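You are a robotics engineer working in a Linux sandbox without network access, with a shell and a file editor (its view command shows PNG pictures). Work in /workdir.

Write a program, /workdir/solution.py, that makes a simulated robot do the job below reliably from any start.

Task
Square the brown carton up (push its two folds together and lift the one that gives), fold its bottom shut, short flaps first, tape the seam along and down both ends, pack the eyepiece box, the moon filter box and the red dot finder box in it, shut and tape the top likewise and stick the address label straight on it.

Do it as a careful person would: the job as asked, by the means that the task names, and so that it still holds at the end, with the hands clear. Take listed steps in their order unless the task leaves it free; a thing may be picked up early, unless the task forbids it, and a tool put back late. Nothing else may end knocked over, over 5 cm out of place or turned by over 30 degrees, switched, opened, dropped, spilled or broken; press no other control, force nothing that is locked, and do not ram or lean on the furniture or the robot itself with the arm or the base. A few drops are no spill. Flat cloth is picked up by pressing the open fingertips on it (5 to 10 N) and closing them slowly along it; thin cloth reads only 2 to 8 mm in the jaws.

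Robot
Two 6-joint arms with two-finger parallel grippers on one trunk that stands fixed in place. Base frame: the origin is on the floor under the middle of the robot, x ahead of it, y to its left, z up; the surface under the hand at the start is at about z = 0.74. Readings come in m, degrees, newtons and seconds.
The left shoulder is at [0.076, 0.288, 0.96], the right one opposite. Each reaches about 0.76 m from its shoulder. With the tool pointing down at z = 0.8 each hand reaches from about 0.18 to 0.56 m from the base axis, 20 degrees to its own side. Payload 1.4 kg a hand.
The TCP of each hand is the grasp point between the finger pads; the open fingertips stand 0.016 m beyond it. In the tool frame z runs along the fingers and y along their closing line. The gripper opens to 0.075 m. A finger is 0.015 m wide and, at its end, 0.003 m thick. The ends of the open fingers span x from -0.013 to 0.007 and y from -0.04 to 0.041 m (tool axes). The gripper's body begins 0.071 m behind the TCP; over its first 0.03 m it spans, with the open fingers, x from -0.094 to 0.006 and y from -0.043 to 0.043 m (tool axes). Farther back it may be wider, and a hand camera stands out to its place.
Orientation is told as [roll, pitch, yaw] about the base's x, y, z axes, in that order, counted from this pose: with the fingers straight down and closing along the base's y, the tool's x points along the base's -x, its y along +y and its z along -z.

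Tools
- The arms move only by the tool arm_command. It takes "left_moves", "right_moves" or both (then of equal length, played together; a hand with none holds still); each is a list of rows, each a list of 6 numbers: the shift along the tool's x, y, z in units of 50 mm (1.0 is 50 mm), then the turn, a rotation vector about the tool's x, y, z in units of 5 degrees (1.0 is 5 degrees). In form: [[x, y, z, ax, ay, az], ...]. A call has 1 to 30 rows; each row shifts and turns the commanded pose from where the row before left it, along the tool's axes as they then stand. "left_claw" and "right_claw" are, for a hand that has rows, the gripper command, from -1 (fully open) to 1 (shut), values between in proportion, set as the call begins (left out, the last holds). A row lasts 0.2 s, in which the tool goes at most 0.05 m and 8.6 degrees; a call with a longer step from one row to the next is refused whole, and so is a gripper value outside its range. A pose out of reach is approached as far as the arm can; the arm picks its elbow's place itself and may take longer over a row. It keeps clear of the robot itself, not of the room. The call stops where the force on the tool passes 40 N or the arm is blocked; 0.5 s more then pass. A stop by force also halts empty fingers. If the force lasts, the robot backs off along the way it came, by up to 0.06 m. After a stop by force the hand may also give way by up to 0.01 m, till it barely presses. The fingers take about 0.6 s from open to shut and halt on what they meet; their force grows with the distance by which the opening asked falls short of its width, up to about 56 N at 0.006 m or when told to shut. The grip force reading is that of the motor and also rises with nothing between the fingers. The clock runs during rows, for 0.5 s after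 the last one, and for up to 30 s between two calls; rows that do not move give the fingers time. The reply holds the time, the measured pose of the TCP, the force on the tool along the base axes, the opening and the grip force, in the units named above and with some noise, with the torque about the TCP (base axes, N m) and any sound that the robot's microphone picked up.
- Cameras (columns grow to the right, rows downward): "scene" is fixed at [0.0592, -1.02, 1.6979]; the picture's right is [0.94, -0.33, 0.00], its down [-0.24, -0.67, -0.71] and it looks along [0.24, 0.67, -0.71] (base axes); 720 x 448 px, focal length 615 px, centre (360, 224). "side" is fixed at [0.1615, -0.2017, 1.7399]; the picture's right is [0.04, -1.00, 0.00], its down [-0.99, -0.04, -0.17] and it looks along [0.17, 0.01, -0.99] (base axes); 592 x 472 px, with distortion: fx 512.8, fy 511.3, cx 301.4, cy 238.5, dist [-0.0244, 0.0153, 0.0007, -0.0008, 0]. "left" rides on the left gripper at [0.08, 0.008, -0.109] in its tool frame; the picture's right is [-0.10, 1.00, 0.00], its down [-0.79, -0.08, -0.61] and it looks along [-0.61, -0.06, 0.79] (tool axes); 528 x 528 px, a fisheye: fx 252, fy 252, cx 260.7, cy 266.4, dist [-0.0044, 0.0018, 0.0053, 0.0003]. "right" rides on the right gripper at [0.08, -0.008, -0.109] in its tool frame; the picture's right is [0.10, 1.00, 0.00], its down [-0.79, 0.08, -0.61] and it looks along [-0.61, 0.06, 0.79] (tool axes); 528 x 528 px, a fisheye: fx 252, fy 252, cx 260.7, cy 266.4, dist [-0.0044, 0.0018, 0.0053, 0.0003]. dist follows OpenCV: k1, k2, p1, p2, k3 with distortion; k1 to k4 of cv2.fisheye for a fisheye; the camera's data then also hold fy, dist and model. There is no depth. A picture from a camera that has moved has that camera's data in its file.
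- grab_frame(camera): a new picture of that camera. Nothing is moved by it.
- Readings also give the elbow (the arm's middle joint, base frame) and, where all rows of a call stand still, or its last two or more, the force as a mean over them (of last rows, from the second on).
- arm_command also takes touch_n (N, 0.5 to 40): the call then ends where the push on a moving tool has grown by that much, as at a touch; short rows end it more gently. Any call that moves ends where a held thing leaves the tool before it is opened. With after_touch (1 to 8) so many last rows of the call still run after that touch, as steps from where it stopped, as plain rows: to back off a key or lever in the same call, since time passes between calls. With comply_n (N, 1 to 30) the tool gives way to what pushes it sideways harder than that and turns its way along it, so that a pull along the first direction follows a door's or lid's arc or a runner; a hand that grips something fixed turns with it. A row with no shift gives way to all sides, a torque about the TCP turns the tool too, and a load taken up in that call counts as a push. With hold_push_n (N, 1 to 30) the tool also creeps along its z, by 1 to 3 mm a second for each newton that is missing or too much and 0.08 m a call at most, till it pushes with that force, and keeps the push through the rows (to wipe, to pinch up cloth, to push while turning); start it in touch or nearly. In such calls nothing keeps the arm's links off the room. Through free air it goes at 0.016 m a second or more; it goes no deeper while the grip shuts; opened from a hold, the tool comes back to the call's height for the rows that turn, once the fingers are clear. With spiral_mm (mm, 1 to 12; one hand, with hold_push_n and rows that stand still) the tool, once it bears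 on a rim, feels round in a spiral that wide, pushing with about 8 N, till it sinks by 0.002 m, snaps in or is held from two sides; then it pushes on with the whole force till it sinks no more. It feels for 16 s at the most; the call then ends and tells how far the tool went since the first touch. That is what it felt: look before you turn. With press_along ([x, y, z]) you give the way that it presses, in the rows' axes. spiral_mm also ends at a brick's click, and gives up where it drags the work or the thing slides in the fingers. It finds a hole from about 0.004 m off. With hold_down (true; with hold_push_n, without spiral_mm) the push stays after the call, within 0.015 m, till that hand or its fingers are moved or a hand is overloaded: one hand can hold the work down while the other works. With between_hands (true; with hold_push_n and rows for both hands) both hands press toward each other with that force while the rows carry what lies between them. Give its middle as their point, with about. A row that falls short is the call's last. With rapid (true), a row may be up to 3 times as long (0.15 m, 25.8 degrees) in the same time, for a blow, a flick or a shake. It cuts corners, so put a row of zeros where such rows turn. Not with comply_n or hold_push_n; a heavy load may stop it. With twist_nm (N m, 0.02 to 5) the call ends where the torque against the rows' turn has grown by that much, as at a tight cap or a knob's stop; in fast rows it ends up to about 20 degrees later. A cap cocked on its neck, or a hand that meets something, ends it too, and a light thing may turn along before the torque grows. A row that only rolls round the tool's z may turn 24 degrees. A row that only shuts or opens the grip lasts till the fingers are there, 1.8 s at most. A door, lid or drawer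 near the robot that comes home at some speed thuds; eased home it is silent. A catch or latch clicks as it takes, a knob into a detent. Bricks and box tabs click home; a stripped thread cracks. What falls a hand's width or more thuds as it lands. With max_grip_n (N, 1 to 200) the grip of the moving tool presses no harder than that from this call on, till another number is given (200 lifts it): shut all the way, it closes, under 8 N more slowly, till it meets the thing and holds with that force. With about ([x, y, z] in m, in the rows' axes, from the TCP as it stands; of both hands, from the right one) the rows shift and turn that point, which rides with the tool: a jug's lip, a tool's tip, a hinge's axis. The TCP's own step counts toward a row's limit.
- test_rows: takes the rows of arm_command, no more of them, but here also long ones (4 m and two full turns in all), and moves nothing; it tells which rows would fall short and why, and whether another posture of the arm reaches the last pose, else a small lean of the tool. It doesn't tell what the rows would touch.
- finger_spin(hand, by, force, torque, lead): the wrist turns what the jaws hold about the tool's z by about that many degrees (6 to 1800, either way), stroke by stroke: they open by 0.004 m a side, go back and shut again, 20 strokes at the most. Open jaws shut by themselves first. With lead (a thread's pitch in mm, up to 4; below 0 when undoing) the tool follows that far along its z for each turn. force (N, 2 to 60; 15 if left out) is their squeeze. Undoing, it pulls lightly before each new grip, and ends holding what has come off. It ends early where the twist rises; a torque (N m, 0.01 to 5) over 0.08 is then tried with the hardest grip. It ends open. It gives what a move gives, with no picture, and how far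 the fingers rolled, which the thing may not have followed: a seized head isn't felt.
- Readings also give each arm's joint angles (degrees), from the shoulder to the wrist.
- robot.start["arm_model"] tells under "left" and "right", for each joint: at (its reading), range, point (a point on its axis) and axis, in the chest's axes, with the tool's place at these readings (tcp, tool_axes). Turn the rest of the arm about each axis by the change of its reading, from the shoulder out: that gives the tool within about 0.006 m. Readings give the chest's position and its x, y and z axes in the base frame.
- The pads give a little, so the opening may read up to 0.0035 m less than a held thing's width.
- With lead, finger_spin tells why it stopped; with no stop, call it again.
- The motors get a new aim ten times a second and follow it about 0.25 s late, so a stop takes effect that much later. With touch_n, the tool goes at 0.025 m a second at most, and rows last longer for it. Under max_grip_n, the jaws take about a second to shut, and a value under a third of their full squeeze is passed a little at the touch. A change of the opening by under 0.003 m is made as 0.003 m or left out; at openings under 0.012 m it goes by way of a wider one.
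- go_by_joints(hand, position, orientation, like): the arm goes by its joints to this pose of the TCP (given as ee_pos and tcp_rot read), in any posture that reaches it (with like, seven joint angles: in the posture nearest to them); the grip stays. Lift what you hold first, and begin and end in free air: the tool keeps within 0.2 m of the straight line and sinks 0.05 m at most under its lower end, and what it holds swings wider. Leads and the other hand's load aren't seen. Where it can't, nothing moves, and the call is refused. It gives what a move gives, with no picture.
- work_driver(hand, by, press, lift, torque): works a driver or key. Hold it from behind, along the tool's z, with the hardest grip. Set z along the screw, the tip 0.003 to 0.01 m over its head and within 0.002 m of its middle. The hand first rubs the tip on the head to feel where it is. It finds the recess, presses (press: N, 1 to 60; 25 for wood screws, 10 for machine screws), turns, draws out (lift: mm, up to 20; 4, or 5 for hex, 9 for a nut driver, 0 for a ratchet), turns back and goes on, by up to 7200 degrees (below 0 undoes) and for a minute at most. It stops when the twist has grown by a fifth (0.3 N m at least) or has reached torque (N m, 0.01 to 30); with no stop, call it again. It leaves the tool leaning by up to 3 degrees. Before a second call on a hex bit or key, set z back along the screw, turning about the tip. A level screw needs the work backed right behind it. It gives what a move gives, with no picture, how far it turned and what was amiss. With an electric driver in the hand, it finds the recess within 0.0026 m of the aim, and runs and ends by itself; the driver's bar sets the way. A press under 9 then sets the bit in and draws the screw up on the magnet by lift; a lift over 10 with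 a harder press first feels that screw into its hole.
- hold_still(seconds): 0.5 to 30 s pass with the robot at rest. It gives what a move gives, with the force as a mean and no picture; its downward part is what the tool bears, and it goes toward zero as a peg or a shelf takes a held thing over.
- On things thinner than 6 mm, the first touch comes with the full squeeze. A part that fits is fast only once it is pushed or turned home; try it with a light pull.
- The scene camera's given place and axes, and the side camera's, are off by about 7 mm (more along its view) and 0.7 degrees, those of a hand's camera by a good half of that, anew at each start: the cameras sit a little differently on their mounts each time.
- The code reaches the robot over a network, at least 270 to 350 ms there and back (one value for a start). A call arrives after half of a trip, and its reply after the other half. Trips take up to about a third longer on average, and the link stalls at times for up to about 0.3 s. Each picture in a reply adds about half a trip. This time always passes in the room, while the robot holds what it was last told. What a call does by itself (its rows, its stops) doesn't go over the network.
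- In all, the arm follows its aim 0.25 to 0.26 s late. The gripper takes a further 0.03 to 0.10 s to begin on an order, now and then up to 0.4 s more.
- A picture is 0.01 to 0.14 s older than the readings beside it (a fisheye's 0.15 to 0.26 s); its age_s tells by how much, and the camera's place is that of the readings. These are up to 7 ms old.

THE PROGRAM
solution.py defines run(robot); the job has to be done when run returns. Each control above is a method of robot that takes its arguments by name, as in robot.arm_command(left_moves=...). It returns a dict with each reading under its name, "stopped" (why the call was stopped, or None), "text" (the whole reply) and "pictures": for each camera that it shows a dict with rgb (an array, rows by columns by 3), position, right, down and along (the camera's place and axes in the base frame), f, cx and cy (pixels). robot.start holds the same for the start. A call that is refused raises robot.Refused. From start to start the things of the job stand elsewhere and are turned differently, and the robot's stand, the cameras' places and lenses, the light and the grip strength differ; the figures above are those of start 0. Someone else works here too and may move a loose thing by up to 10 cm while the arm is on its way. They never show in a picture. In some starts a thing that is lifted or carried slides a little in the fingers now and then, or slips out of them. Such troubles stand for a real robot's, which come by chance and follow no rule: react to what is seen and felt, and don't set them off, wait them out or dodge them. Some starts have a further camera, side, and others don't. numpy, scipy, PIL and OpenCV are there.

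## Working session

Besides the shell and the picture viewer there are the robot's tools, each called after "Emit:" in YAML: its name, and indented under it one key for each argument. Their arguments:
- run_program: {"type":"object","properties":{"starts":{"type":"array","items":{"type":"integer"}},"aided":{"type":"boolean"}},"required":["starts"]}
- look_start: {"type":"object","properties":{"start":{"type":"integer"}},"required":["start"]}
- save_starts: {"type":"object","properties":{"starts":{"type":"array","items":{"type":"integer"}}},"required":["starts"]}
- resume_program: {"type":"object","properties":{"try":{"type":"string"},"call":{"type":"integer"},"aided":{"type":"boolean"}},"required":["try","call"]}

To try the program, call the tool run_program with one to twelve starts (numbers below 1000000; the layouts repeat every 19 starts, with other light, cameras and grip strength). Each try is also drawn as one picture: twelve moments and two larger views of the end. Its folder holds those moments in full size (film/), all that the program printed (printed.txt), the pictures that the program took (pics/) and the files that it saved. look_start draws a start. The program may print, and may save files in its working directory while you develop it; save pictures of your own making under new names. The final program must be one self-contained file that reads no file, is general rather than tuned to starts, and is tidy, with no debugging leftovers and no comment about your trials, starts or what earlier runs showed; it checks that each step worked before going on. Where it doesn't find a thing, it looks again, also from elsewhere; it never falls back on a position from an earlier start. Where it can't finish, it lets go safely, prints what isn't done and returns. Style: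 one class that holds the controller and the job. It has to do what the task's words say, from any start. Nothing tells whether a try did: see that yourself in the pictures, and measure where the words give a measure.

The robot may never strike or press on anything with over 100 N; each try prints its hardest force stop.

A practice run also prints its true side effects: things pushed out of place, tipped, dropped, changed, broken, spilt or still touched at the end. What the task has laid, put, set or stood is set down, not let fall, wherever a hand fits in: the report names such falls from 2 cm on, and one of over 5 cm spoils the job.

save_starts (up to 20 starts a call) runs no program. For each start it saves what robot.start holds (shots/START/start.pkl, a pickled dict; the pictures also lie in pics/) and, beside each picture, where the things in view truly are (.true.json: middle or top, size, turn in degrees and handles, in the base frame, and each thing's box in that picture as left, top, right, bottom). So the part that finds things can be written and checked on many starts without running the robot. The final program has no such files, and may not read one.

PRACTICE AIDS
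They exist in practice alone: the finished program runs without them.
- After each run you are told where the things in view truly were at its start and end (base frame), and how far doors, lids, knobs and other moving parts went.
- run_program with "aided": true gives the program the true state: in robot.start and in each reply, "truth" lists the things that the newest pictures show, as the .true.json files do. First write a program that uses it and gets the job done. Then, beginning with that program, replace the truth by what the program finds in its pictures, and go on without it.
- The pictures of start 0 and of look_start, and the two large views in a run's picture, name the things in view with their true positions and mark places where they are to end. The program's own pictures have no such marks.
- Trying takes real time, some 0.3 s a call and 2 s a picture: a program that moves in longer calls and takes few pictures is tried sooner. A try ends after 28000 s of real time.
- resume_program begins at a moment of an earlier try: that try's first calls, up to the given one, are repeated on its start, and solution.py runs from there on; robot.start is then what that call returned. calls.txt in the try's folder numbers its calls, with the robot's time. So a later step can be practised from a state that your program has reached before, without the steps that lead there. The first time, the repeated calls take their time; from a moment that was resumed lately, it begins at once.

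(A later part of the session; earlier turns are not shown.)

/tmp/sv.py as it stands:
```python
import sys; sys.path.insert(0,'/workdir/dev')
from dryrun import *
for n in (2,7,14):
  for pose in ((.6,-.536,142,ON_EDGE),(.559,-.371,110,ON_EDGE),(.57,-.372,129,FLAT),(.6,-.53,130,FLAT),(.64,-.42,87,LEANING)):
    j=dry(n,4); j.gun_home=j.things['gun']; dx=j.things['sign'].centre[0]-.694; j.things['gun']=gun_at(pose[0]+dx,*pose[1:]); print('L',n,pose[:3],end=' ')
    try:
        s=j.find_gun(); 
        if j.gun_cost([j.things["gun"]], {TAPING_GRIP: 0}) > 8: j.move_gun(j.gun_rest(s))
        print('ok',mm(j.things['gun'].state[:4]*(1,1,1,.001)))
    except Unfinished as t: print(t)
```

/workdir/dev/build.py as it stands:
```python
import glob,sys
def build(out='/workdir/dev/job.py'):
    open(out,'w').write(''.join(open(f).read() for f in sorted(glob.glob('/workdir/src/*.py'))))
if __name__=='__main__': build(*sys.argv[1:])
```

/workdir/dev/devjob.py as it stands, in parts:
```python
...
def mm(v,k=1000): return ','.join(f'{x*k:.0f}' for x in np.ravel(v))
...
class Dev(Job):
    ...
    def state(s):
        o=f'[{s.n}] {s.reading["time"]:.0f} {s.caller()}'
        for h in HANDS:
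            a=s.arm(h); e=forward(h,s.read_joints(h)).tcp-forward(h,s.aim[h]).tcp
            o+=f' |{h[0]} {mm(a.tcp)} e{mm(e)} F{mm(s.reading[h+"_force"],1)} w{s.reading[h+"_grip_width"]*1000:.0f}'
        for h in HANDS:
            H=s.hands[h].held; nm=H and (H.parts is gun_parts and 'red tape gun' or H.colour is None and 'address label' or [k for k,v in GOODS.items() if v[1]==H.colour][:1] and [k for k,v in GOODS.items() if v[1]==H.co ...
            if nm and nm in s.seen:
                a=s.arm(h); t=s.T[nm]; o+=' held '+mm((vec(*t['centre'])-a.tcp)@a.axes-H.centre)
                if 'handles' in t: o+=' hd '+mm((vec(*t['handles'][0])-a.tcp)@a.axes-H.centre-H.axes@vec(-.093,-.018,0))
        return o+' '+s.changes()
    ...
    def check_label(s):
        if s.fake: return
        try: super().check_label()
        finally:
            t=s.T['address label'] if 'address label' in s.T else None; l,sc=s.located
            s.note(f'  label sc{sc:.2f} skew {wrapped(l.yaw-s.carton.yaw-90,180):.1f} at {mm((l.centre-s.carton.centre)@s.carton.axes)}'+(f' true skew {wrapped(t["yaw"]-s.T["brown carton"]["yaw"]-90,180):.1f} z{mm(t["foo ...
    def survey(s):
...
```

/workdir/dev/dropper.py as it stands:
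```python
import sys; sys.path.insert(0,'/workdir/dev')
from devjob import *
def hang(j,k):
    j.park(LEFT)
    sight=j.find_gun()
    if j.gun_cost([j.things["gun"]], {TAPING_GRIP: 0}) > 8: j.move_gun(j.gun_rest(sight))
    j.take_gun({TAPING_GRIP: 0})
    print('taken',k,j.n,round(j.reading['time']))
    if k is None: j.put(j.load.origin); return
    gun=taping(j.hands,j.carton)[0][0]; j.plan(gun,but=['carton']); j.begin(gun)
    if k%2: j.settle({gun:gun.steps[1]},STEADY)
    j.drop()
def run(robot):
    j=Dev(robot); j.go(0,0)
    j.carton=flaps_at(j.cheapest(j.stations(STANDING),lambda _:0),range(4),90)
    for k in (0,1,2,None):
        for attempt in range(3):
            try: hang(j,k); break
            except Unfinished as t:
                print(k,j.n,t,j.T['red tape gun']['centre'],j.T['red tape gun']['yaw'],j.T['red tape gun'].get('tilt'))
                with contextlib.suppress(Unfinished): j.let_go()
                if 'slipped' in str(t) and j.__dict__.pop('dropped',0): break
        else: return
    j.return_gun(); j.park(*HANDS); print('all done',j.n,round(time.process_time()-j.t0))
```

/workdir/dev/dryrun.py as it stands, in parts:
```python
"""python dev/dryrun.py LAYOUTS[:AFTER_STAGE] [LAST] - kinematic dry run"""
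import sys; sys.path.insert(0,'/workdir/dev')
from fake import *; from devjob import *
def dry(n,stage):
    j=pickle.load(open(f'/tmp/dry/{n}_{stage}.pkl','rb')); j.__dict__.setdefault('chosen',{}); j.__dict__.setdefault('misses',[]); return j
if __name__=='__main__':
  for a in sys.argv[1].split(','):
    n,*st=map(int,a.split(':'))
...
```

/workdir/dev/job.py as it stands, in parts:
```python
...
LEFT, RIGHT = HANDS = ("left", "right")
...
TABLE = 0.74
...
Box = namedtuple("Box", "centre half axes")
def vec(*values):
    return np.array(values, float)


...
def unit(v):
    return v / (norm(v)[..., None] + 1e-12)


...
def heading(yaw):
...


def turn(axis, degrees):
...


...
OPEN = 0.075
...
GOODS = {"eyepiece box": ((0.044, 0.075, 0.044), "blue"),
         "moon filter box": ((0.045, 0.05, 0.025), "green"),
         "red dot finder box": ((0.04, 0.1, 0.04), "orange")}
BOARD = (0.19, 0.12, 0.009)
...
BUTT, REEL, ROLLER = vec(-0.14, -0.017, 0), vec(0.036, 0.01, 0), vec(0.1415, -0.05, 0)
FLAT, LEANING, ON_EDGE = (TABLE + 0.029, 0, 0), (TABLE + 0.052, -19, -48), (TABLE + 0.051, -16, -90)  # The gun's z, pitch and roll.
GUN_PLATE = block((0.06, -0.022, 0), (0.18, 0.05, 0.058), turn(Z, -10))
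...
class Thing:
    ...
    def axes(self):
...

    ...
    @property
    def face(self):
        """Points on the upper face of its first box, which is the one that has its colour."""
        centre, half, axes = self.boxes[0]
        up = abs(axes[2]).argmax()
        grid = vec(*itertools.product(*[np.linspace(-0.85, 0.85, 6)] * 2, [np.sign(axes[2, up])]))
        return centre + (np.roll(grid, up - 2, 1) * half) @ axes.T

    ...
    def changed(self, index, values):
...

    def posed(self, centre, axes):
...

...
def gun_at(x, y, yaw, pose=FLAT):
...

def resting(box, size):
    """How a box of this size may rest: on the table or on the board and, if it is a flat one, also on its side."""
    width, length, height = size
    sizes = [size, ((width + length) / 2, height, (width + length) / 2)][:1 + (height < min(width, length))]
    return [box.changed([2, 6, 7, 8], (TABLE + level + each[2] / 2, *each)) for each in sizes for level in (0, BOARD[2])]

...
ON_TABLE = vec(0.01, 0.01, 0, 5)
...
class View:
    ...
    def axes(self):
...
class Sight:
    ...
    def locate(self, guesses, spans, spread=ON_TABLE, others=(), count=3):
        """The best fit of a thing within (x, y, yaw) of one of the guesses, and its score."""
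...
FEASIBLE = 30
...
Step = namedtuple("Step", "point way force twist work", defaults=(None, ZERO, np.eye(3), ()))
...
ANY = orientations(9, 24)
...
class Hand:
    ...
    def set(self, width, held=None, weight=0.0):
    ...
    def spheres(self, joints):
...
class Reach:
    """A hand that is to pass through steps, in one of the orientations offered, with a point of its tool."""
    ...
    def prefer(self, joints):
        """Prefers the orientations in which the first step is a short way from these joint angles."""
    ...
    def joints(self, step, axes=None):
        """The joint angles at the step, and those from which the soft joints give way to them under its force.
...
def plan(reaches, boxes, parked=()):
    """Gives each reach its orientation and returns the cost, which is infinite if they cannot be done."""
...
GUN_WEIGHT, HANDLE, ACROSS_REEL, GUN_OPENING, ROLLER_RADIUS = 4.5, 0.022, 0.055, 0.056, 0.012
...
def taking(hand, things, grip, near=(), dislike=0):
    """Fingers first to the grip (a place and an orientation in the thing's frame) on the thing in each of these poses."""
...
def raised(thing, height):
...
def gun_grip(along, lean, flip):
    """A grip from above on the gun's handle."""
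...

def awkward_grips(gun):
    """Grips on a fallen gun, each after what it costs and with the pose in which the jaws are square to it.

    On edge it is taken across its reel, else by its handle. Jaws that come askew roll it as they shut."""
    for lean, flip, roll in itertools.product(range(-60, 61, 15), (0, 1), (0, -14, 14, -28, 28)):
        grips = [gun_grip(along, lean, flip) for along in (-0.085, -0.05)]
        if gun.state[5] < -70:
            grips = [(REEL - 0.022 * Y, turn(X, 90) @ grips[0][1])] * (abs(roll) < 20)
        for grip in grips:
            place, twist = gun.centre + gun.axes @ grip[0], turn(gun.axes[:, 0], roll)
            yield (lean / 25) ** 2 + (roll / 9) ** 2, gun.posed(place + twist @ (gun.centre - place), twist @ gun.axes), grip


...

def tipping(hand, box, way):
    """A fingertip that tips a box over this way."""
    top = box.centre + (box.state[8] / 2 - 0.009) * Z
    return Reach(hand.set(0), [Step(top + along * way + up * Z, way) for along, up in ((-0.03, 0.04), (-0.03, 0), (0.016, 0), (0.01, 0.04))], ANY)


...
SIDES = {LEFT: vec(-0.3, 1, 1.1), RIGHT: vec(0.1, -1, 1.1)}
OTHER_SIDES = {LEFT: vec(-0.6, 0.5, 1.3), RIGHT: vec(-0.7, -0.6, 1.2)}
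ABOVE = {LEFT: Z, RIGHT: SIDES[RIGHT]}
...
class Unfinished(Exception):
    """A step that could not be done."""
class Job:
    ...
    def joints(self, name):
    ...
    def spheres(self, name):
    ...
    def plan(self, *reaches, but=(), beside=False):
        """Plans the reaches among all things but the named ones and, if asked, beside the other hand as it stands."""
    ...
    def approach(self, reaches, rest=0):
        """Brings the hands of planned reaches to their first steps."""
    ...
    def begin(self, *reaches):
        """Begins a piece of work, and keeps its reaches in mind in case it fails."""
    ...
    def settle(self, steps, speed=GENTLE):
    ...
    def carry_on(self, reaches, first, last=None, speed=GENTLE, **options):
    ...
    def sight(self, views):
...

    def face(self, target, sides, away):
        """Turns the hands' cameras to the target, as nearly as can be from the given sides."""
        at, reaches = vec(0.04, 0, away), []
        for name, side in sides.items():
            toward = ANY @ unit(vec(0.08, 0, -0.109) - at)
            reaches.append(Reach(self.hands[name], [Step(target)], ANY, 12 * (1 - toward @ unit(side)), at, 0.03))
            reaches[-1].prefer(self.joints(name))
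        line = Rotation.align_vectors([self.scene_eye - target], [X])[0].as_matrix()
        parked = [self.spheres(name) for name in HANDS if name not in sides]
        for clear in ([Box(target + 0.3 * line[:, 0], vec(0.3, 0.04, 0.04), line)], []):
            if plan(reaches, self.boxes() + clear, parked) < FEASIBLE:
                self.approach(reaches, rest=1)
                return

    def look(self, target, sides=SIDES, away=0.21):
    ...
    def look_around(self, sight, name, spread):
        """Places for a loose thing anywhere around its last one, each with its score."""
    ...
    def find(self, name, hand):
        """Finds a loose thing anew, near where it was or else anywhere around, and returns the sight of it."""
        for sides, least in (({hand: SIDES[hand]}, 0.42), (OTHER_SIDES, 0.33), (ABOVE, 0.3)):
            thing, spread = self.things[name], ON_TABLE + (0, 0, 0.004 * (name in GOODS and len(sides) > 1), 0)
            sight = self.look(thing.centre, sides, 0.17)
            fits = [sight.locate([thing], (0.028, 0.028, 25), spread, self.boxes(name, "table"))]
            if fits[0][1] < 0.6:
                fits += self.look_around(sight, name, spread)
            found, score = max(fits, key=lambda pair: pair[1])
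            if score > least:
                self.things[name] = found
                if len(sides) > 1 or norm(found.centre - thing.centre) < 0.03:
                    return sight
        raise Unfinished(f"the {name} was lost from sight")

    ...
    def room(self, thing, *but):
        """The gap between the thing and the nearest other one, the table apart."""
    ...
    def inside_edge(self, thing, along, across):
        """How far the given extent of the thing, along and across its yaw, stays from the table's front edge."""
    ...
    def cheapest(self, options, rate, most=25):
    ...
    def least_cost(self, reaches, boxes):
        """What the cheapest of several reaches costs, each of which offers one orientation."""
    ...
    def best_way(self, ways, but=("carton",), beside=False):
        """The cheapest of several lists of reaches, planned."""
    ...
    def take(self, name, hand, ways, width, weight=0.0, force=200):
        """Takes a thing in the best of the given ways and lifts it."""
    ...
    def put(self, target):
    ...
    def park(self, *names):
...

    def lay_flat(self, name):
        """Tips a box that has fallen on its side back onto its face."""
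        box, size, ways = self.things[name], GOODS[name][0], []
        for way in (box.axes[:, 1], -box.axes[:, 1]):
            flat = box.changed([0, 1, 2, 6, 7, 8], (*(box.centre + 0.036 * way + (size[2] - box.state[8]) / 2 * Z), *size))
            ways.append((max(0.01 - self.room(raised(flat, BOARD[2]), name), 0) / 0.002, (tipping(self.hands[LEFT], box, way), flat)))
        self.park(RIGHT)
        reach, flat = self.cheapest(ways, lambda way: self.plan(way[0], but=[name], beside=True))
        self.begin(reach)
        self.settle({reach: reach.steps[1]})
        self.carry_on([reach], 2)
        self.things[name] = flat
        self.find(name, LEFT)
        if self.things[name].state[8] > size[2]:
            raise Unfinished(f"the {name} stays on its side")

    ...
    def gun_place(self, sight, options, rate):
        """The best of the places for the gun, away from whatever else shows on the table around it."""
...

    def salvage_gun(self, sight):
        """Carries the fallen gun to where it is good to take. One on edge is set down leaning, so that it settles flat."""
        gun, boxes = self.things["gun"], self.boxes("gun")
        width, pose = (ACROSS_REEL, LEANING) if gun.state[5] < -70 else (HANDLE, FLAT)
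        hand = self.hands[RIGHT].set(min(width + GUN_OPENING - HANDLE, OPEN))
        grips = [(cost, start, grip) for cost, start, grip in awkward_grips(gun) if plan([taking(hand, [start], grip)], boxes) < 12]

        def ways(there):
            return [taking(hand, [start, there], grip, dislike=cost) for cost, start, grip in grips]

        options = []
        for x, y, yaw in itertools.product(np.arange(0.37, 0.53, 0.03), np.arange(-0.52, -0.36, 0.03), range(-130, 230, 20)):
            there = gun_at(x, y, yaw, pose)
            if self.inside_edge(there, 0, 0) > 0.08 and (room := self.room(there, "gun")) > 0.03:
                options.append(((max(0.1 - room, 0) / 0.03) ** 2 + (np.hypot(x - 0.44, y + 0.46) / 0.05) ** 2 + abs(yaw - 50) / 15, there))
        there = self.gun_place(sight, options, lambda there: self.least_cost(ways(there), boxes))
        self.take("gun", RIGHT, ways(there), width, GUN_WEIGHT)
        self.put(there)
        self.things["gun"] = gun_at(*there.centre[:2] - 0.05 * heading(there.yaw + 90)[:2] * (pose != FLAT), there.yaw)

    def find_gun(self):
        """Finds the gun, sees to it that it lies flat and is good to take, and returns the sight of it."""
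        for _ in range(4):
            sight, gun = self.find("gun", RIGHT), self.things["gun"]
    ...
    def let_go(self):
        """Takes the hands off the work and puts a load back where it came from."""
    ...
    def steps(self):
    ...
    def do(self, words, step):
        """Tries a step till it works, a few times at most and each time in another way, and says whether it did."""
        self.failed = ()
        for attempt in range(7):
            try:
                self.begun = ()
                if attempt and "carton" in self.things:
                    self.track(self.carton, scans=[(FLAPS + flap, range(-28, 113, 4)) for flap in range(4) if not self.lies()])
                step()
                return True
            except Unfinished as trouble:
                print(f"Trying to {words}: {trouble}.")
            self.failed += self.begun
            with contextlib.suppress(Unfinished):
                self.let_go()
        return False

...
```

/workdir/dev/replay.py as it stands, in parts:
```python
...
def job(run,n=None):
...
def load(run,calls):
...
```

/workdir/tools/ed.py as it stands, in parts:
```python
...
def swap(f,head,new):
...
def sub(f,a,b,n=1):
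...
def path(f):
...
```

View /tmp/v.png

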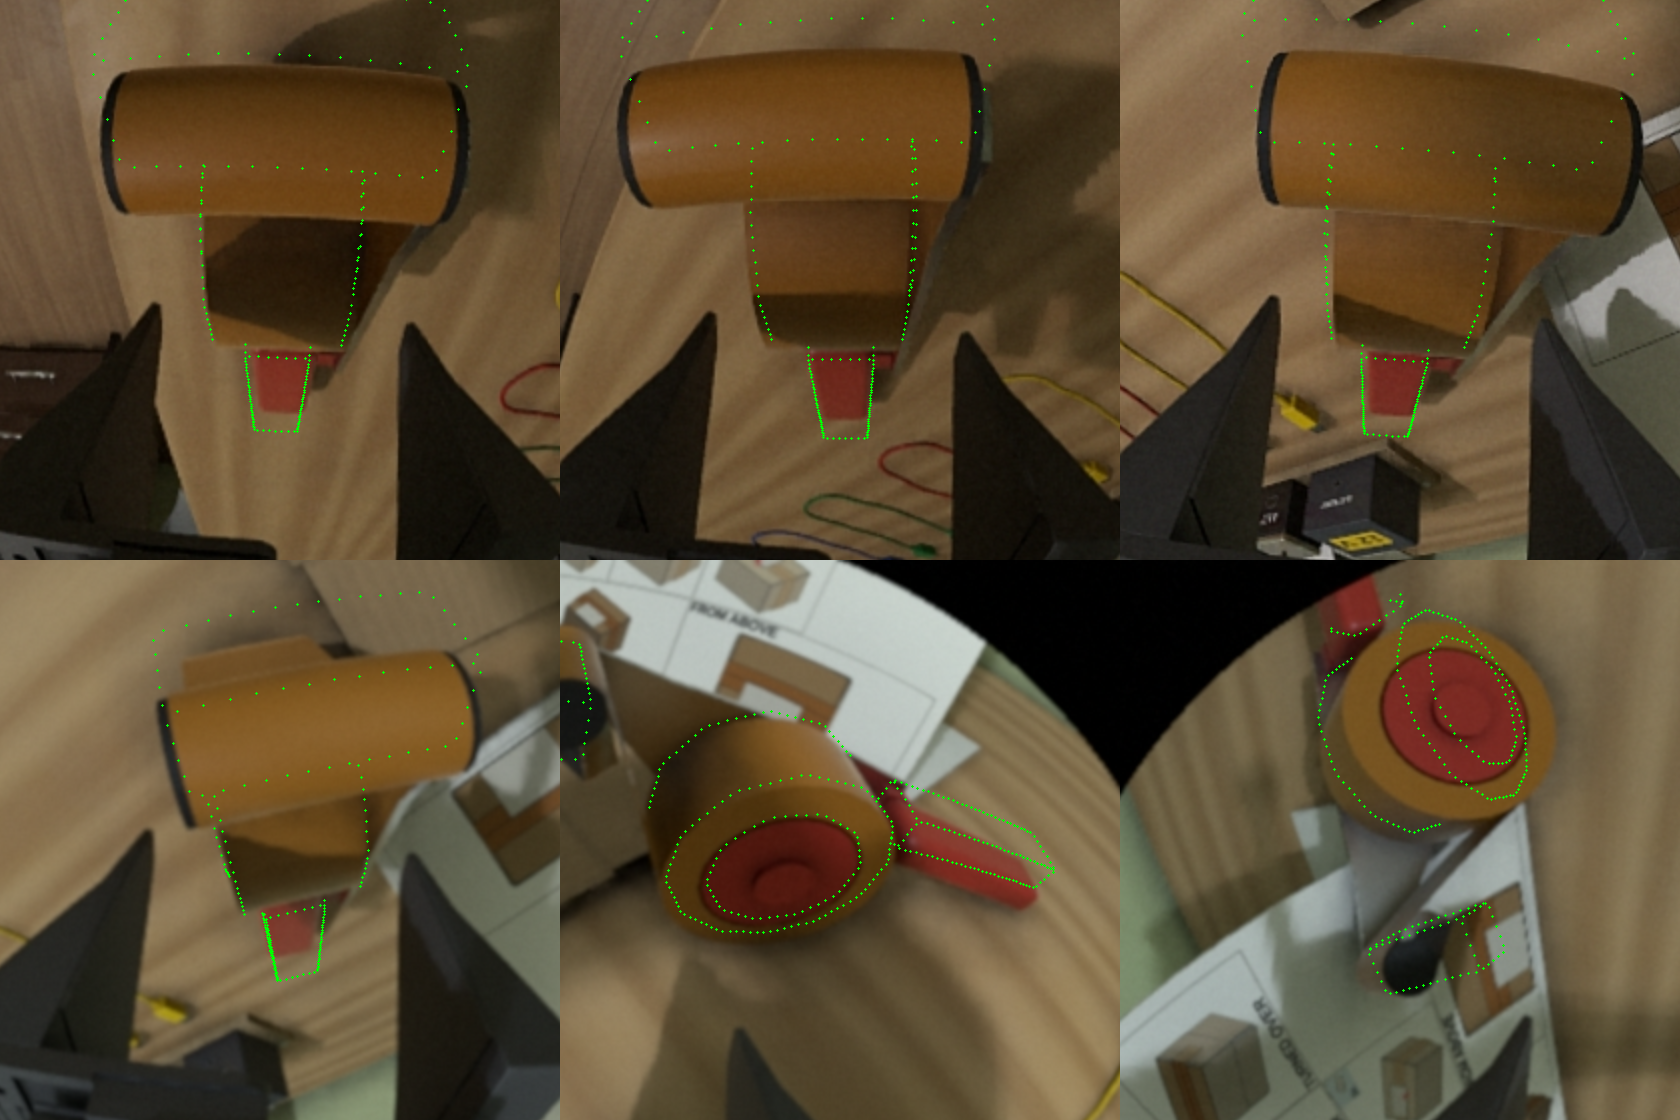

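```bash
cd /workdir && python - <<'E'
import sys; sys.path.insert(0,'tools')
from ed import *
sub('b','(TABLE + 0.052, -19, -48), (TABLE + 0.051, -16, -90)','(TABLE + 0.053, -21, -52), (TABLE + 0.049, -21.3, -90)')
swap('e','def tipping','''def tipping(hand, top, way, before, beyond):
    """A fingertip that tips a thing over this way, from this far before the middle of its top to this far beyond it."""
    places = (-before, 0.031), (-before, -0.009), (beyond, -0.009), (beyond - 0.006, 0.031)
    return Reach(hand.set(0), [Step(top + along * way + up * Z, way) for along, up in places], ANY)
''')
swap('g','def lay_flat','''    def tip_over(self, reach):
        self.begin(reach)
        self.settle({reach: reach.steps[1]})
        self.carry_on([reach], 2)

    def lay_flat(self, name):
        """Tips a box that has fallen on its side back onto its face."""
        box, size, ways = self.things[name], GOODS[name][0], []
        for way in (box.axes[:, 1], -box.axes[:, 1]):
            flat = box.changed([0, 1, 2, 6, 7, 8], (*(box.centre + 0.036 * way + (size[2] - box.state[8]) / 2 * Z), *size))
            reach = tipping(self.hands[LEFT], box.centre + box.state[8] / 2 * Z, way, 0.03, 0.016)
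            ways.append((max(0.01 - self.room(raised(flat, BOARD[2]), name), 0) / 0.002, (reach, flat)))
        self.park(RIGHT)
        reach, flat = self.cheapest(ways, lambda way: self.plan(way[0], but=[name], beside=True))
        self.tip_over(reach)
        self.things[name] = flat
        self.find(name, LEFT)
        if self.things[name].state[8] > size[2]:
            raise Unfinished(f"the {name} stays on its side")
''')
swap('g','def salvage_gun','''    def salvage_gun(self, sight):
        """Carries the fallen gun to where it is good to take. One on edge is set down on edge and then tipped over."""
        def ways(flat):
            there = on_edge(flat) if upright else flat
            return [taking(hand, [start, there], grip, dislike=cost) for cost, start, grip in grips]

        gun, boxes, options = self.things["gun"], self.boxes("gun"), []
        upright = gun.state[5] < -70
        hand = self.hands[RIGHT].set(OPEN if upright else GUN_OPENING)
        grips = [(cost, start, grip) for cost, start, grip in awkward_grips(gun) if plan([taking(hand, [start], grip)], boxes) < 12]
        for x, y, yaw in itertools.product(np.arange(0.37, 0.53, 0.03), np.arange(-0.52, -0.36, 0.03), range(-130, 230, 20)):
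            flat = gun_at(x, y, yaw)
            if self.inside_edge(flat, 0, 0) > 0.08 and (room := self.room(on_edge(flat) if upright else flat, "gun", "table")) > 0.03:
                options.append(((max(0.1 - room, 0) / 0.03) ** 2 + (np.hypot(x - 0.45, y + 0.46) / 0.05) ** 2 + abs(yaw - 50) / 15, flat))
        flat = self.gun_place(sight, options, lambda flat: self.least_cost(ways(flat), boxes))
        self.take("gun", RIGHT, ways(flat), ACROSS_REEL if upright else HANDLE, GUN_WEIGHT)
        self.put(on_edge(flat) if upright else flat)
        if upright:
            gun = self.things["gun"] = on_edge(flat)
            reach = tipping(self.hands[RIGHT], gun.centre + gun.axes @ REEL + 0.048 * Z, -gun.axes[:, 2], 0.048, 0.04)
            self.tip_over(*self.best_way([[reach]], ["gun"], beside=True))
            self.things["gun"] = flat
''')
sub('g','''"gun", "table")) > 0.03''','''"gun")) > 0.03''')
sub('b','''def resting(box, size):''','''def on_edge(gun):
    """The flat gun as it stood on edge, before it fell over."""
    return gun_at(*(gun.centre + 0.07 * heading(gun.yaw + 110))[:2], gun.yaw + 18, ON_EDGE)


def resting(box, size):''')
swap('f','def face','''    def face(self, target, sides, away):
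        """Turns the hands' cameras to the target, as nearly as can be from the given sides, and from farther away if they must."""
        line = Rotation.align_vectors([self.scene_eye - target], [X])[0].as_matrix()
        parked = [self.spheres(name) for name in HANDS if name not in sides]
        for farther, clear in ((0, [Box(target + 0.3 * line[:, 0], vec(0.3, 0.04, 0.04), line)]), (0, []), (0.1, []), (0.22, [])):
            at, reaches = vec(0.04, 0, away + farther), []
            for name, side in sides.items():
                toward = ANY @ unit(vec(0.08, 0, -0.109) - at)
                reaches.append(Reach(self.hands[name], [Step(target)], ANY, 12 * (1 - toward @ unit(side)), at, 0.03))
                reaches[-1].prefer(self.joints(name))
            if plan(reaches, self.boxes() + clear, parked) < FEASIBLE:
                self.approach(reaches, rest=1)
                return
''')
sub('f','''        for sides, least in (({hand: SIDES[hand]}, 0.42), (OTHER_SIDES, 0.33), (ABOVE, 0.3)):''',
'''        own = {hand: SIDES[hand]}
        for sides, away, least in ((own, 0.17, 0.42), (OTHER_SIDES, 0.17, 0.33), (own, 0.33, 0.27), (ABOVE, 0.17, 0.3)):''')
sub('f','''sight = self.look(thing.centre, sides, 0.17)''','''sight = self.look(thing.centre, sides, away)''')
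sub('g','''                self.begun = ()
                if attempt and''','''                self.begun = ()
                if self.load:
                    self.let_go()
                if attempt and''')
E
python dev/build.py; cat > /tmp/gf2.py <<'E'
import sys; sys.path.insert(0,'/workdir/dev')
from replay import *
for run,n in (('085_start4',113),('085_start4',149),('085_start4',184),('085_start3',68),('085_start11',69),('085_start14',93)):
    vs,T,things=load(run,[n-1,n]); j=job(run,n); j.things=things; s=Job.sight(j,vs); t=T['red tape gun']
    g=things['gun'].changed([2,4,5],ON_EDGE); f,sc=s.locate([g],(.014,.014,6),others=j.boxes('gun','table'),count=2); print(run,n,f'{sc:.2f}',mm(f.centre-t['centre']),round(f.yaw-t['yaw']))
for run,n in (('085_start11',63),('085_start11',80),('085_start2',61),('084_start210',355),('078_start143',201),('078_start143',196)):
    vs,T,things=load(run,[n-2,n-1,n]); j=job(run,n); j.things=things; s=Job.sight(j,vs); t=T['red tape gun']
    print(run,n,len(vs),'true',mm(t['centre']),round(t['yaw']),t.get('tilt'),' | '.join(f'{sc:.2f} {mm(f.centre-t["centre"])} {mm(f.state[3:6],1)}' for f,sc in j.look_around(s,'gun',ON_TABLE)))
E
python /tmp/gf2.py & python /tmp/sv.py 2>&1 | sed -E 's/UNFIN//' | tr '\n' ' ' | sed 's/L /\n/g; s/  */ /g' > /tmp/sv.txt; wait; cat /tmp/sv.txt
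```

```text
085_start4 113 0.46 6,5,0 -1
085_start4 149 0.63 3,-4,0 0
085_start4 184 0.43 5,5,0 -1
085_start3 68 0.66 -0,2,0 0
085_start11 69 0.53 -3,3,0 0
085_start14 93 0.64 6,-0,-1 0
085_start11 63 3 true 644,-415,789 151 90 0.23 75,-17,-20 -18,0,0 | 0.23 95,-109,-20 -77,0,0 | 0.25 71,-118,4 -87,-21,-51 | 0.36 4,-1,-1 146,-21,-91
085_start11 80 3 true 644,-415,789 151 90 0.29 -2,-4,2 146,-17,-90 | 0.22 131,-107,-20 -57,0,0 | 0.28 68,-123,3 -91,-21,-54 | 0.47 -1,0,0 151,-21,-90
085_start2 61 3 true 658,-419,794 114 63 0.12 -44,97,-25 93,0,0 | 0.13 -75,74,-25 129,0,0 | 0.19 -48,-36,-2 -137,-21,-59 | 0.15 -116,11,-5 -179,-22,-91
084_start210 355 2 true 600,-536,790 142 90 0.13 46,70,-21 88,0,0 | 0.32 149,-38,-21 -7,0,0 | 0.31 2,11,3 135,-21,-52 | 0.59 -0,7,-1 143,-21,-91
078_start143 201 3 true 651,-400,790 87 44 0.32 -10,5,-21 80,0,0 | 0.31 -8,-14,-21 77,0,0 | 0.45 -11,-4,3 89,-19,-45 | 0.26 -5,-6,-1 86,-20,-90
078_start143 196 2 true 651,-400,790 87 44 0.32 -8,-14,-21 77,0,0 | 0.31 -8,-13,-21 77,0,0 | 0.50 -12,-5,4 86,-19,-46 | 0.22 -12,10,0 93,-22,-89

2 (0.6, -0.536, 142) salvage 172 496,-536,789 142,-21,-90 173 take r7.7/t90a-60c30 to 195 430,-490,769 50,0,0 cpu 2 ok 430,-490,769,50 
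2 (0.559, -0.371, 110) salvage 175 455,-371,789 110,-21,-90 to 198 460,-490,769 50,0,0 cpu 1 ok 460,-490,769,50 
2 (0.57, -0.372, 129) salvage 178 466,-372,769 129,0,0 no free way was found for the hands 
2 (0.6, -0.53, 130) salvage 181 496,-530,769 130,0,0 to 200 430,-490,769 50,0,0 cpu 1 ok 430,-490,769,50 
2 (0.64, -0.42, 87) salvage 184 536,-420,793 87,-21,-52 to 203 460,-490,769 50,0,0 cpu 2 ok 460,-490,769,50 
7 (0.6, -0.536, 142) salvage 149 663,-536,789 142,-21,-90 there is no place where the hands can get at the work 
7 (0.559, -0.371, 110) salvage 152 622,-371,789 110,-21,-90 153 take r16.3/t90a-60c30 to 174 460,-490,769 50,0,0 cpu 1 ok 460,-490,769,50 
7 (0.57, -0.372, 129) salvage 155 633,-372,769 129,0,0 156 take r5.7/t30a-0c-0 no free way was found for the hands 
7 (0.6, -0.53, 130) salvage 158 663,-530,769 130,0,0 there is no place where the hands can get at the work 
7 (0.64, -0.42, 87) salvage 161 703,-420,793 87,-21,-52 to 178 460,-460,769 50,0,0 cpu 1 ok 460,-460,769,50 
14 (0.6, -0.536, 142) salvage 169 446,-536,789 142,-21,-90 170 take r7.8/t90a-75c15 to 193 460,-490,769 50,0,0 cpu 3 ok 460,-490,769,50 
14 (0.559, -0.371, 110) salvage 172 405,-371,789 110,-21,-90 to 194 460,-490,769 50,0,0 cpu 1 ok 460,-490,769,50 
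14 (0.57, -0.372, 129) salvage 175 416,-372,769 129,0,0 no free way was found for the hands 
14 (0.6, -0.53, 130) salvage 178 446,-530,769 130,0,0 to 194 370,-490,769 50,0,0 cpu 1 ok 370,-490,769,50 
14 (0.64, -0.42, 87) salvage 181 486,-420,793 87,-21,-52 to 199 460,-520,769 50,0,0 cpu 1 ok 460,-520,769,50 
```

```bash
cd /workdir && sed -i 's/for k in (0,1,2,None)/for k in (0,1,None)/' dev/dropper.py && cp dev/dropper.py solution.py
```

```text
(no output)
```

Emit:
run_program:
  starts: [2,4,11]
  aided: true

```text
start 2: the program ran to its end; ended at 189 s after 79 calls; force stops 0; side effects: none; picture: runs/086_start2/film.png
truly, at the start (base frame, m): brown carton middle [0.363, -0.044, 0.742], turned -88.0 degrees; eyepiece box middle [0.427, 0.162, 0.771], turned 168.0 degrees; brown carton inside top [0.318, -0.045, 0.818], turned -88.0 degrees; moon filter box middle [0.358, 0.176, 0.761], turned 168.0 degrees; red dot finder box middle [0.29, 0.19, 0.769], turned 168.0 degrees; address label middle [0.543, 0.246, 0.815], turned -101.0 degrees; brown carton left wall middle [0.362, -0.014, 0.748], turned to 2.0 degrees (shut 90.0, open 0.0); brown carton left bottom flap middle [0.277, -0.016, 0.748], turned to 0.0 degrees (shut 90.0, open 0.0); brown carton front bottom flap middle [0.274, -0.047, 0.742], turned to 0.0 degrees (shut 90.0, open 0.0); goods board middle [0.358, 0.176, 0.744], turned 168.0 degrees; brown carton back wall middle [0.367, -0.194, 0.751], turned to 178.0 degrees (shut 90.0, open 0.0); brown carton back bottom flap middle [0.278, -0.196, 0.751], turned to 0.0 degrees (shut 90.0, open 0.0); brown carton left top flap middle [0.447, -0.011, 0.748], turned to 0.0 degrees (shut 90.0, open 0.0); brown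 carton front top flap middle [0.452, -0.041, 0.742], turned to 0.0 degrees (shut 90.0, open 0.0); brown carton right wall middle [0.368, -0.224, 0.744], turned to 2.0 degrees (shut 90.0, open 0.0); brown carton right bottom flap middle [0.283, -0.226, 0.744], turned to -0.0 degrees (shut 90.0, open 0.0)
truly, at the end (base frame, m): eyepiece box middle [0.427, 0.162, 0.771], turned 168.0 degrees; brown carton inside top [0.298, -0.036, 0.818], turned -85.0 degrees; moon filter box middle [0.358, 0.176, 0.761], turned 168.0 degrees; red dot finder box middle [0.29, 0.19, 0.769], turned 168.0 degrees; address label middle [0.543, 0.246, 0.815], turned -101.0 degrees; red tape gun middle [0.616, -0.409, 0.789], turned 153.0 degrees; yellow lead middle [0.563, -0.548, 0.743]; yellow plug middle [0.678, -0.516, 0.747], turned -90.0 degrees; yellow plug middle [0.678, -0.58, 0.747], turned -90.0 degrees; brown carton right top flap middle [0.444, -0.203, 0.744], turned to 0.1 degrees (shut 90.0, open 0.0); goods board middle [0.358, 0.176, 0.744], turned 168.0 degrees; carton leaflet middle [0.69, -0.124, 0.873], turned -86.0 degrees; brown carton back top flap middle [0.445, -0.173, 0.751], turned to 0.3 degrees (shut 90.0, open 0.0); brown carton right wall middle [0.359, -0.211, 0.744], turned to 2.0 degrees (shut 90.0, open 0.0); red plug middle [0.676, -0.641, 0.747], turned -90.0 degrees; red lead middle [0.563, -0.673, 0.743]
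truly, parts that move: brown carton left wall turns from 90 (shut) to 0 (open) degrees: 2 at the start, 2 to 2 on the way, 2 at the end; brown carton left bottom flap turns from 90 (shut) to 0 (open) degrees: 0 at the start, 0 to 0.4 on the way, 0.4 at the end; brown carton front bottom flap turns from 90 (shut) to 0 (open) degrees: 0 at the start, 0 to 0 on the way, 0 at the end; brown carton back wall turns from 90 (shut) to 0 (open) degrees: 178 at the start, 178 to 178 on the way, 178 at the end; brown carton back bottom flap turns from 90 (shut) to 0 (open) degrees: 0 at the start, 0 to 0.2 on the way, 0.2 at the end; brown carton left top flap turns from 90 (shut) to 0 (open) degrees: 0 at the start, 0 to 0.4 on the way, 0.4 at the end; brown carton front top flap turns from 90 (shut) to 0 (open) degrees: 0 at the start, 0 to 0 on the way, -0 at the end; brown carton right wall turns from 90 (shut) to 0 (open) degrees: 2 at the start, 2 to 2 on the way, 2 at the end
taken 0 50 108
0 53 the gun slipped out of the fingers [0.616, -0.409, 0.789] 153.0 90
   at 53
UNFIN salvage 62 615,-404,788 153,-21,-90
1 62 there is no place where the hands can get at the work [0.616, -0.409, 0.789] 153.0 90
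   at 62
UNFIN salvage 73 615,-404,788 154,-21,-90
1 73 there is no place where the hands can get at the work [0.616, -0.409, 0.789] 153.0 90
   at 73
UNFIN salvage 78 618,-402,788 153,-21,-91
1 78 there is no place where the hands can get at the work [0.616, -0.409, 0.789] 153.0 90
   at 78

start 4: the program ran to its end; ended at 399 s after 187 calls; force stops 0; side effects: none; picture: runs/086_start4/film.png
truly, at the start (base frame, m): brown carton middle [0.44, -0.12, 0.742], turned -90.0 degrees; eyepiece box middle [0.439, 0.325, 0.771], turned -99.0 degrees; brown carton inside top [0.395, -0.12, 0.818], turned -90.0 degrees; moon filter box middle [0.428, 0.256, 0.761], turned -99.0 degrees; red dot finder box middle [0.417, 0.187, 0.769], turned -99.0 degrees; address label middle [0.564, 0.16, 0.815], turned -90.0 degrees; brown carton left bottom flap middle [0.355, -0.09, 0.748], turned to 0.0 degrees (shut 90.0, open 0.0); brown carton front bottom flap middle [0.351, -0.12, 0.742], turned to 0.0 degrees (shut 90.0, open 0.0); goods board middle [0.428, 0.256, 0.744], turned -99.0 degrees; brown carton left wall middle [0.44, -0.09, 0.748], turned to 2.0 degrees (shut 90.0, open 0.0); brown carton back bottom flap middle [0.351, -0.27, 0.751], turned to 0.0 degrees (shut 90.0, open 0.0); brown carton right bottom flap middle [0.355, -0.3, 0.744], turned to -0.0 degrees (shut 90.0, open 0.0); brown carton back wall middle [0.44, -0.27, 0.751], turned to 178.0 degrees (shut 90.0, open 0.0); brown carton left top flap middle [0.525, -0.09, 0.748], turned to 0.0 degrees (shut 90.0, open 0.0); brown carton front top flap middle [0.529, -0.12, 0.742], turned to 0.0 degrees (shut 90.0, open 0.0); brown carton right wall middle [0.44, -0.3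, 0.744], turned to 2.0 degrees (shut 90.0, open 0.0)
truly, at the end (base frame, m): eyepiece box middle [0.439, 0.325, 0.771], turned -99.0 degrees; brown carton inside top [0.414, -0.096, 0.818], turned -96.0 degrees; moon filter box middle [0.428, 0.256, 0.761], turned -99.0 degrees; red dot finder box middle [0.417, 0.187, 0.769], turned -99.0 degrees; address label middle [0.564, 0.16, 0.815], turned -90.0 degrees; goods board middle [0.428, 0.256, 0.744], turned -99.0 degrees; red tape gun middle [0.46, -0.441, 0.769], turned 0.0 degrees; brown carton right bottom flap middle [0.357, -0.271, 0.744], turned to 0.0 degrees (shut 90.0, open 0.0); brown carton back bottom flap middle [0.356, -0.241, 0.751], turned to 0.4 degrees (shut 90.0, open 0.0); brown carton right wall middle [0.442, -0.28, 0.744], turned to 2.0 degrees (shut 90.0, open 0.0); brown carton back wall middle [0.444, -0.249, 0.751], turned to 178.0 degrees (shut 90.0, open 0.0); brown carton back top flap middle [0.533, -0.258, 0.751], turned to -0.4 degrees (shut 90.0, open 0.0); label feeder middle [0.59, 0.16, 0.777], turned -90.0 degrees; brown carton front bottom flap middle [0.37, -0.092, 0.742], turned to 0.1 degrees (shut 90.0, open 0.0); brown carton left bottom flap middle [0.377, -0.062, 0.748], turned to 0.3 degrees (shut 90.0, open 0.0); yellow lead middle [0.613, -0.598, 0.743]
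truly, parts that move: brown carton left bottom flap turns from 90 (shut) to 0 (open) degrees: 0 at the start, 0 to 0.3 on the way, 0.3 at the end; brown carton front bottom flap turns from 90 (shut) to 0 (open) degrees: 0 at the start, 0 to 0.1 on the way, 0.1 at the end; brown carton left wall turns from 90 (shut) to 0 (open) degrees: 2 at the start, 2 to 2 on the way, 2 at the end; brown carton back bottom flap turns from 90 (shut) to 0 (open) degrees: 0 at the start, 0 to 0.4 on the way, 0.4 at the end; brown carton right bottom flap turns from 90 (shut) to 0 (open) degrees: -0 at the start, -0 to 0.1 on the way, 0 at the end; brown carton back wall turns from 90 (shut) to 0 (open) degrees: 178 at the start, 178 to 178 on the way, 178 at the end; brown carton left top flap turns from 90 (shut) to 0 (open) degrees: 0 at the start, -1.1 to 0 on the way, -0.7 at the end; brown carton front top flap turns from 90 (shut) to 0 (open) degrees: 0 at the start, 0 to 1.1 on the way, 0.8 at the end
taken 0 52 99
0 55 the gun slipped out of the fingers [0.604, -0.378, 0.795] 151.0 90
   at 55
UNFIN salvage 64 602,-374,790 150,-22,-89
UNFIN   to 84 460,-520,769 50,0,0 cpu 2
taken 1 103 226
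1 108 the gun slipped out of the fingers [0.491, -0.303, 0.798] 125.0 91
   at 108
UNFIN salvage 118 488,-297,791 123,-21,-90
UNFIN   to 139 460,-520,769 50,0,0 cpu 2
taken None 157 353
all done 187 119

start 11: the program ran to its end; ended at 299 s after 121 calls; force stops 0; side effects: none; picture: runs/086_start11/film.png
truly, at the start (base frame, m): eyepiece box middle [0.49, 0.174, 0.771], turned 156.0 degrees; brown carton inside top [0.487, -0.081, 0.818], turned -95.0 degrees; moon filter box middle [0.426, 0.203, 0.761], turned 156.0 degrees; red dot finder box middle [0.362, 0.232, 0.769], turned 156.0 degrees; address label middle [0.611, 0.18, 0.815], turned -111.0 degrees; goods board middle [0.426, 0.203, 0.744], turned 156.0 degrees; brown carton front bottom flap middle [0.443, -0.077, 0.742], turned to 0.0 degrees (shut 90.0, open 0.0); brown carton left bottom flap middle [0.449, -0.047, 0.748], turned to 0.0 degrees (shut 90.0, open 0.0); brown carton back bottom flap middle [0.431, -0.227, 0.751], turned to 0.0 degrees (shut 90.0, open 0.0); brown carton right bottom flap middle [0.432, -0.257, 0.744], turned to -0.0 degrees (shut 90.0, open 0.0); brown carton left wall middle [0.534, -0.054, 0.748], turned to 2.0 degrees (shut 90.0, open 0.0); brown carton back wall middle [0.519, -0.234, 0.751], turned to 178.0 degrees (shut 90.0, open 0.0); brown carton right wall middle [0.517, -0.264, 0.744], turned to 2.0 degrees (shut 90.0, open 0.0); label feeder middle [0.635, 0.171, 0.777], turned -111.0 degrees
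truly, at the end (base frame, m): eyepiece box middle [0.49, 0.174, 0.771], turned 156.0 degrees; brown carton inside top [0.486, -0.081, 0.818], turned -94.0 degrees; moon filter box middle [0.426, 0.203, 0.761], turned 156.0 degrees; red dot finder box middle [0.362, 0.232, 0.769], turned 156.0 degrees; address label middle [0.611, 0.18, 0.815], turned -111.0 degrees; brown carton right bottom flap middle [0.432, -0.257, 0.744], turned to 0.1 degrees (shut 90.0, open 0.0); brown carton back bottom flap middle [0.43, -0.227, 0.751], turned to 0.3 degrees (shut 90.0, open 0.0); brown carton right wall middle [0.516, -0.264, 0.744], turned to 2.0 degrees (shut 90.0, open 0.0); brown carton back wall middle [0.519, -0.234, 0.751], turned to 178.0 degrees (shut 90.0, open 0.0); brown carton right top flap middle [0.601, -0.27, 0.745], turned to 0.2 degrees (shut 90.0, open 0.0); brown carton back top flap middle [0.607, -0.24, 0.751], turned to 0.2 degrees (shut 90.0, open 0.0); brown carton front bottom flap middle [0.442, -0.077, 0.742], turned to 0.1 degrees (shut 90.0, open 0.0); red tape gun middle [0.595, -0.55, 0.767], turned -166.0 degrees; brown carton left bottom flap middle [0.448, -0.047, 0.748], turned to 0.3 degrees (shut 90.0, open 0.0); brown carton left wall middle [0.533, -0.054, 0.748], turned to 2.0 degrees (shut 90.0, open 0.0); brown carton front top flap middle [0.619, -0.091, 0.742], turned to 0.3 degrees (shut 90.0, open 0.0)
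truly, parts that move: brown carton front bottom flap turns from 90 (shut) to 0 (open) degrees: 0 at the start, 0 to 0.1 on the way, 0.1 at the end; brown carton left bottom flap turns from 90 (shut) to 0 (open) degrees: 0 at the start, 0 to 0.3 on the way, 0.3 at the end; brown carton back bottom flap turns from 90 (shut) to 0 (open) degrees: 0 at the start, 0 to 0.3 on the way, 0.3 at the end; brown carton right bottom flap turns from 90 (shut) to 0 (open) degrees: -0 at the start, -0 to 0.1 on the way, 0.1 at the end; brown carton left wall turns from 90 (shut) to 0 (open) degrees: 2 at the start, 2 to 2 on the way, 2 at the end; brown carton back wall turns from 90 (shut) to 0 (open) degrees: 178 at the start, 178 to 178 on the way, 178 at the end; brown carton right wall turns from 90 (shut) to 0 (open) degrees: 2 at the start, 2 to 2 on the way, 2 at the end; brown carton right top flap turns from 90 (shut) to 0 (open) degrees: -0 at the start, -0 to 0.2 on the way, 0.2 at the end
taken 0 51 102
0 54 the gun slipped out of the fingers [0.581, -0.514, 0.767] -176.0 176
   at 54
1 70 the gun was lost from sight [0.58, -0.515, 0.767] -178.0 176
   at 70
UNFIN salvage 82 570,-545,789 -177,-21,-89
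1 96 the fingers missed the gun [0.595, -0.55, 0.767] -166.0 176
   at 96
1 120 the gun was lost from sight [0.595, -0.55, 0.767] -166.0 176
   at 120
```

```bash
cd /workdir && python - <<'E'
import sys; sys.path.insert(0,'tools')
from ed import *
swap('e','def awkward_grips','''def awkward_grips(gun):
    """Grips on a fallen gun, each after what it costs and with the pose in which the jaws are square to it.

    On edge it is taken across its reel or trailed by its roller, else by its handle. Jaws that come askew roll it as they shut."""
    for lean, flip, roll in itertools.product(range(-60, 61, 15), (0, 1), (0, -14, 14, -28, 28)):
        grips = [(0, *gun_grip(along, lean, flip)) for along in (-0.085, -0.05)]
        if gun.state[5] < -70:
            grips = [(cost, place, turn(X, 90) @ grips[0][2]) for cost, place in ((0, REEL - 0.022 * Y), (9, ROLLER)) if abs(roll) < 20]
        for cost, place, axes in grips:
            pivot, twist = gun.centre + gun.axes @ place, turn(gun.axes[:, 0], roll)
            yield cost + (lean / 25) ** 2 + (roll / 9) ** 2, gun.posed(pivot + twist @ (gun.centre - pivot), twist @ gun.axes), (place, axes)
''')
E
python dev/build.py; echo "086_start2 62" > dev/resume.txt; cat > solution.py <<'E'
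import sys; sys.path.insert(0,'/workdir/dev')
from dropper import *
def run(robot):
    j=Dev(robot)
    for attempt in range(2):
        try: hang(j,None); break
        except Unfinished as t:
            print(j.n,t,j.T['red tape gun']['centre'],j.T['red tape gun']['yaw'],j.T['red tape gun'].get('tilt')); j.let_go()
E
python /tmp/sv.py 2>&1 | sed -E 's/UNFIN//' | tr '\n' ' ' | sed 's/L /\n/g; s/  */ /g' | grep "^7"
```

```text
7 (0.6, -0.536, 142) salvage 164 663,-536,789 142,-21,-90 165 take r13.4/t90a-45c45 to 188 460,-460,769 70,0,0 cpu 1 ok 460,-460,769,70 
7 (0.559, -0.371, 110) salvage 167 622,-371,789 110,-21,-90 168 take r16.1/t90a-75c15 to 191 460,-490,769 50,0,0 cpu 2 ok 460,-490,769,50 
7 (0.57, -0.372, 129) salvage 170 633,-372,769 129,0,0 171 take r5.7/t30a-0c-0 no free way was found for the hands 
7 (0.6, -0.53, 130) salvage 173 663,-530,769 130,0,0 there is no place where the hands can get at the work 
7 (0.64, -0.42, 87) salvage 176 703,-420,793 87,-21,-52 to 193 460,-460,769 50,0,0 cpu 1 ok 460,-460,769,50 
```

Emit:
resume_program:
  try: "086_start2"
  call: 62
  aided: true

```text
start 2: the program ran to its end; ended at 322 s after 81 calls; force stops 0; side effects: none; picture: runs/087_start2/film.png
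truly, at the start (base frame, m): brown carton middle [0.363, -0.044, 0.742], turned -88.0 degrees; eyepiece box middle [0.427, 0.162, 0.771], turned 168.0 degrees; brown carton inside top [0.318, -0.045, 0.818], turned -88.0 degrees; moon filter box middle [0.358, 0.176, 0.761], turned 168.0 degrees; red dot finder box middle [0.29, 0.19, 0.769], turned 168.0 degrees; address label middle [0.543, 0.246, 0.815], turned -101.0 degrees; brown carton left wall middle [0.362, -0.014, 0.748], turned to 2.0 degrees (shut 90.0, open 0.0); brown carton left bottom flap middle [0.277, -0.016, 0.748], turned to 0.0 degrees (shut 90.0, open 0.0); brown carton front bottom flap middle [0.274, -0.047, 0.742], turned to 0.0 degrees (shut 90.0, open 0.0); goods board middle [0.358, 0.176, 0.744], turned 168.0 degrees; brown carton back wall middle [0.367, -0.194, 0.751], turned to 178.0 degrees (shut 90.0, open 0.0); brown carton back bottom flap middle [0.278, -0.196, 0.751], turned to 0.0 degrees (shut 90.0, open 0.0); brown carton left top flap middle [0.447, -0.011, 0.748], turned to 0.0 degrees (shut 90.0, open 0.0); brown carton front top flap middle [0.452, -0.041, 0.742], turned to 0.0 degrees (shut 90.0, open 0.0); brown carton right wall middle [0.368, -0.224, 0.744], turned to 2.0 degrees (shut 90.0, open 0.0); brown carton right bottom flap middle [0.283, -0.226, 0.744], turned to -0.0 degrees (shut 90.0, open 0.0)
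truly, at the end (base frame, m): eyepiece box middle [0.427, 0.162, 0.771], turned 168.0 degrees; brown carton inside top [0.298, -0.036, 0.818], turned -85.0 degrees; moon filter box middle [0.358, 0.176, 0.761], turned 168.0 degrees; red dot finder box middle [0.29, 0.19, 0.769], turned 168.0 degrees; address label middle [0.543, 0.246, 0.815], turned -101.0 degrees; red tape gun middle [0.444, -0.558, 0.771], turned 21.0 degrees; yellow lead middle [0.563, -0.548, 0.743]; red lead middle [0.563, -0.673, 0.743]; green lead middle [0.563, -0.798, 0.743]; yellow plug middle [0.678, -0.58, 0.747], turned -90.0 degrees; red plug middle [0.676, -0.641, 0.747], turned -90.0 degrees; goods board middle [0.358, 0.176, 0.744], turned 168.0 degrees; yellow plug middle [0.678, -0.516, 0.747], turned -90.0 degrees; red plug middle [0.676, -0.705, 0.747], turned -90.0 degrees; green plug middle [0.678, -0.766, 0.747], turned -90.0 degrees; label feeder middle [0.568, 0.241, 0.777], turned -101.0 degrees
truly, parts that move: brown carton left wall turns from 90 (shut) to 0 (open) degrees: 2 at the start, 2 to 2 on the way, 2 at the end; brown carton left bottom flap turns from 90 (shut) to 0 (open) degrees: 0 at the start, 0 to 0.4 on the way, 0.4 at the end; brown carton front bottom flap turns from 90 (shut) to 0 (open) degrees: 0 at the start, 0 to 0 on the way, 0 at the end; brown carton back wall turns from 90 (shut) to 0 (open) degrees: 178 at the start, 178 to 178 on the way, 178 at the end; brown carton back bottom flap turns from 90 (shut) to 0 (open) degrees: 0 at the start, 0 to 0.2 on the way, 0.2 at the end; brown carton left top flap turns from 90 (shut) to 0 (open) degrees: 0 at the start, 0 to 0.4 on the way, 0.4 at the end; brown carton front top flap turns from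 90 (shut) to 0 (open) degrees: 0 at the start, 0 to 0 on the way, -0 at the end; brown carton right wall turns from 90 (shut) to 0 (open) degrees: 2 at the start, 2 to 2 on the way, 2 at the end
UNFIN salvage 66 616,-403,788 154,-21,-90
UNFIN   to 87 430,-490,769 70,0,0 cpu 2
UNFIN salvage 97 406,-498,790 69,-21,-91
UNFIN   to 118 430,-520,769 50,0,0 cpu 1
taken None 136 310
```

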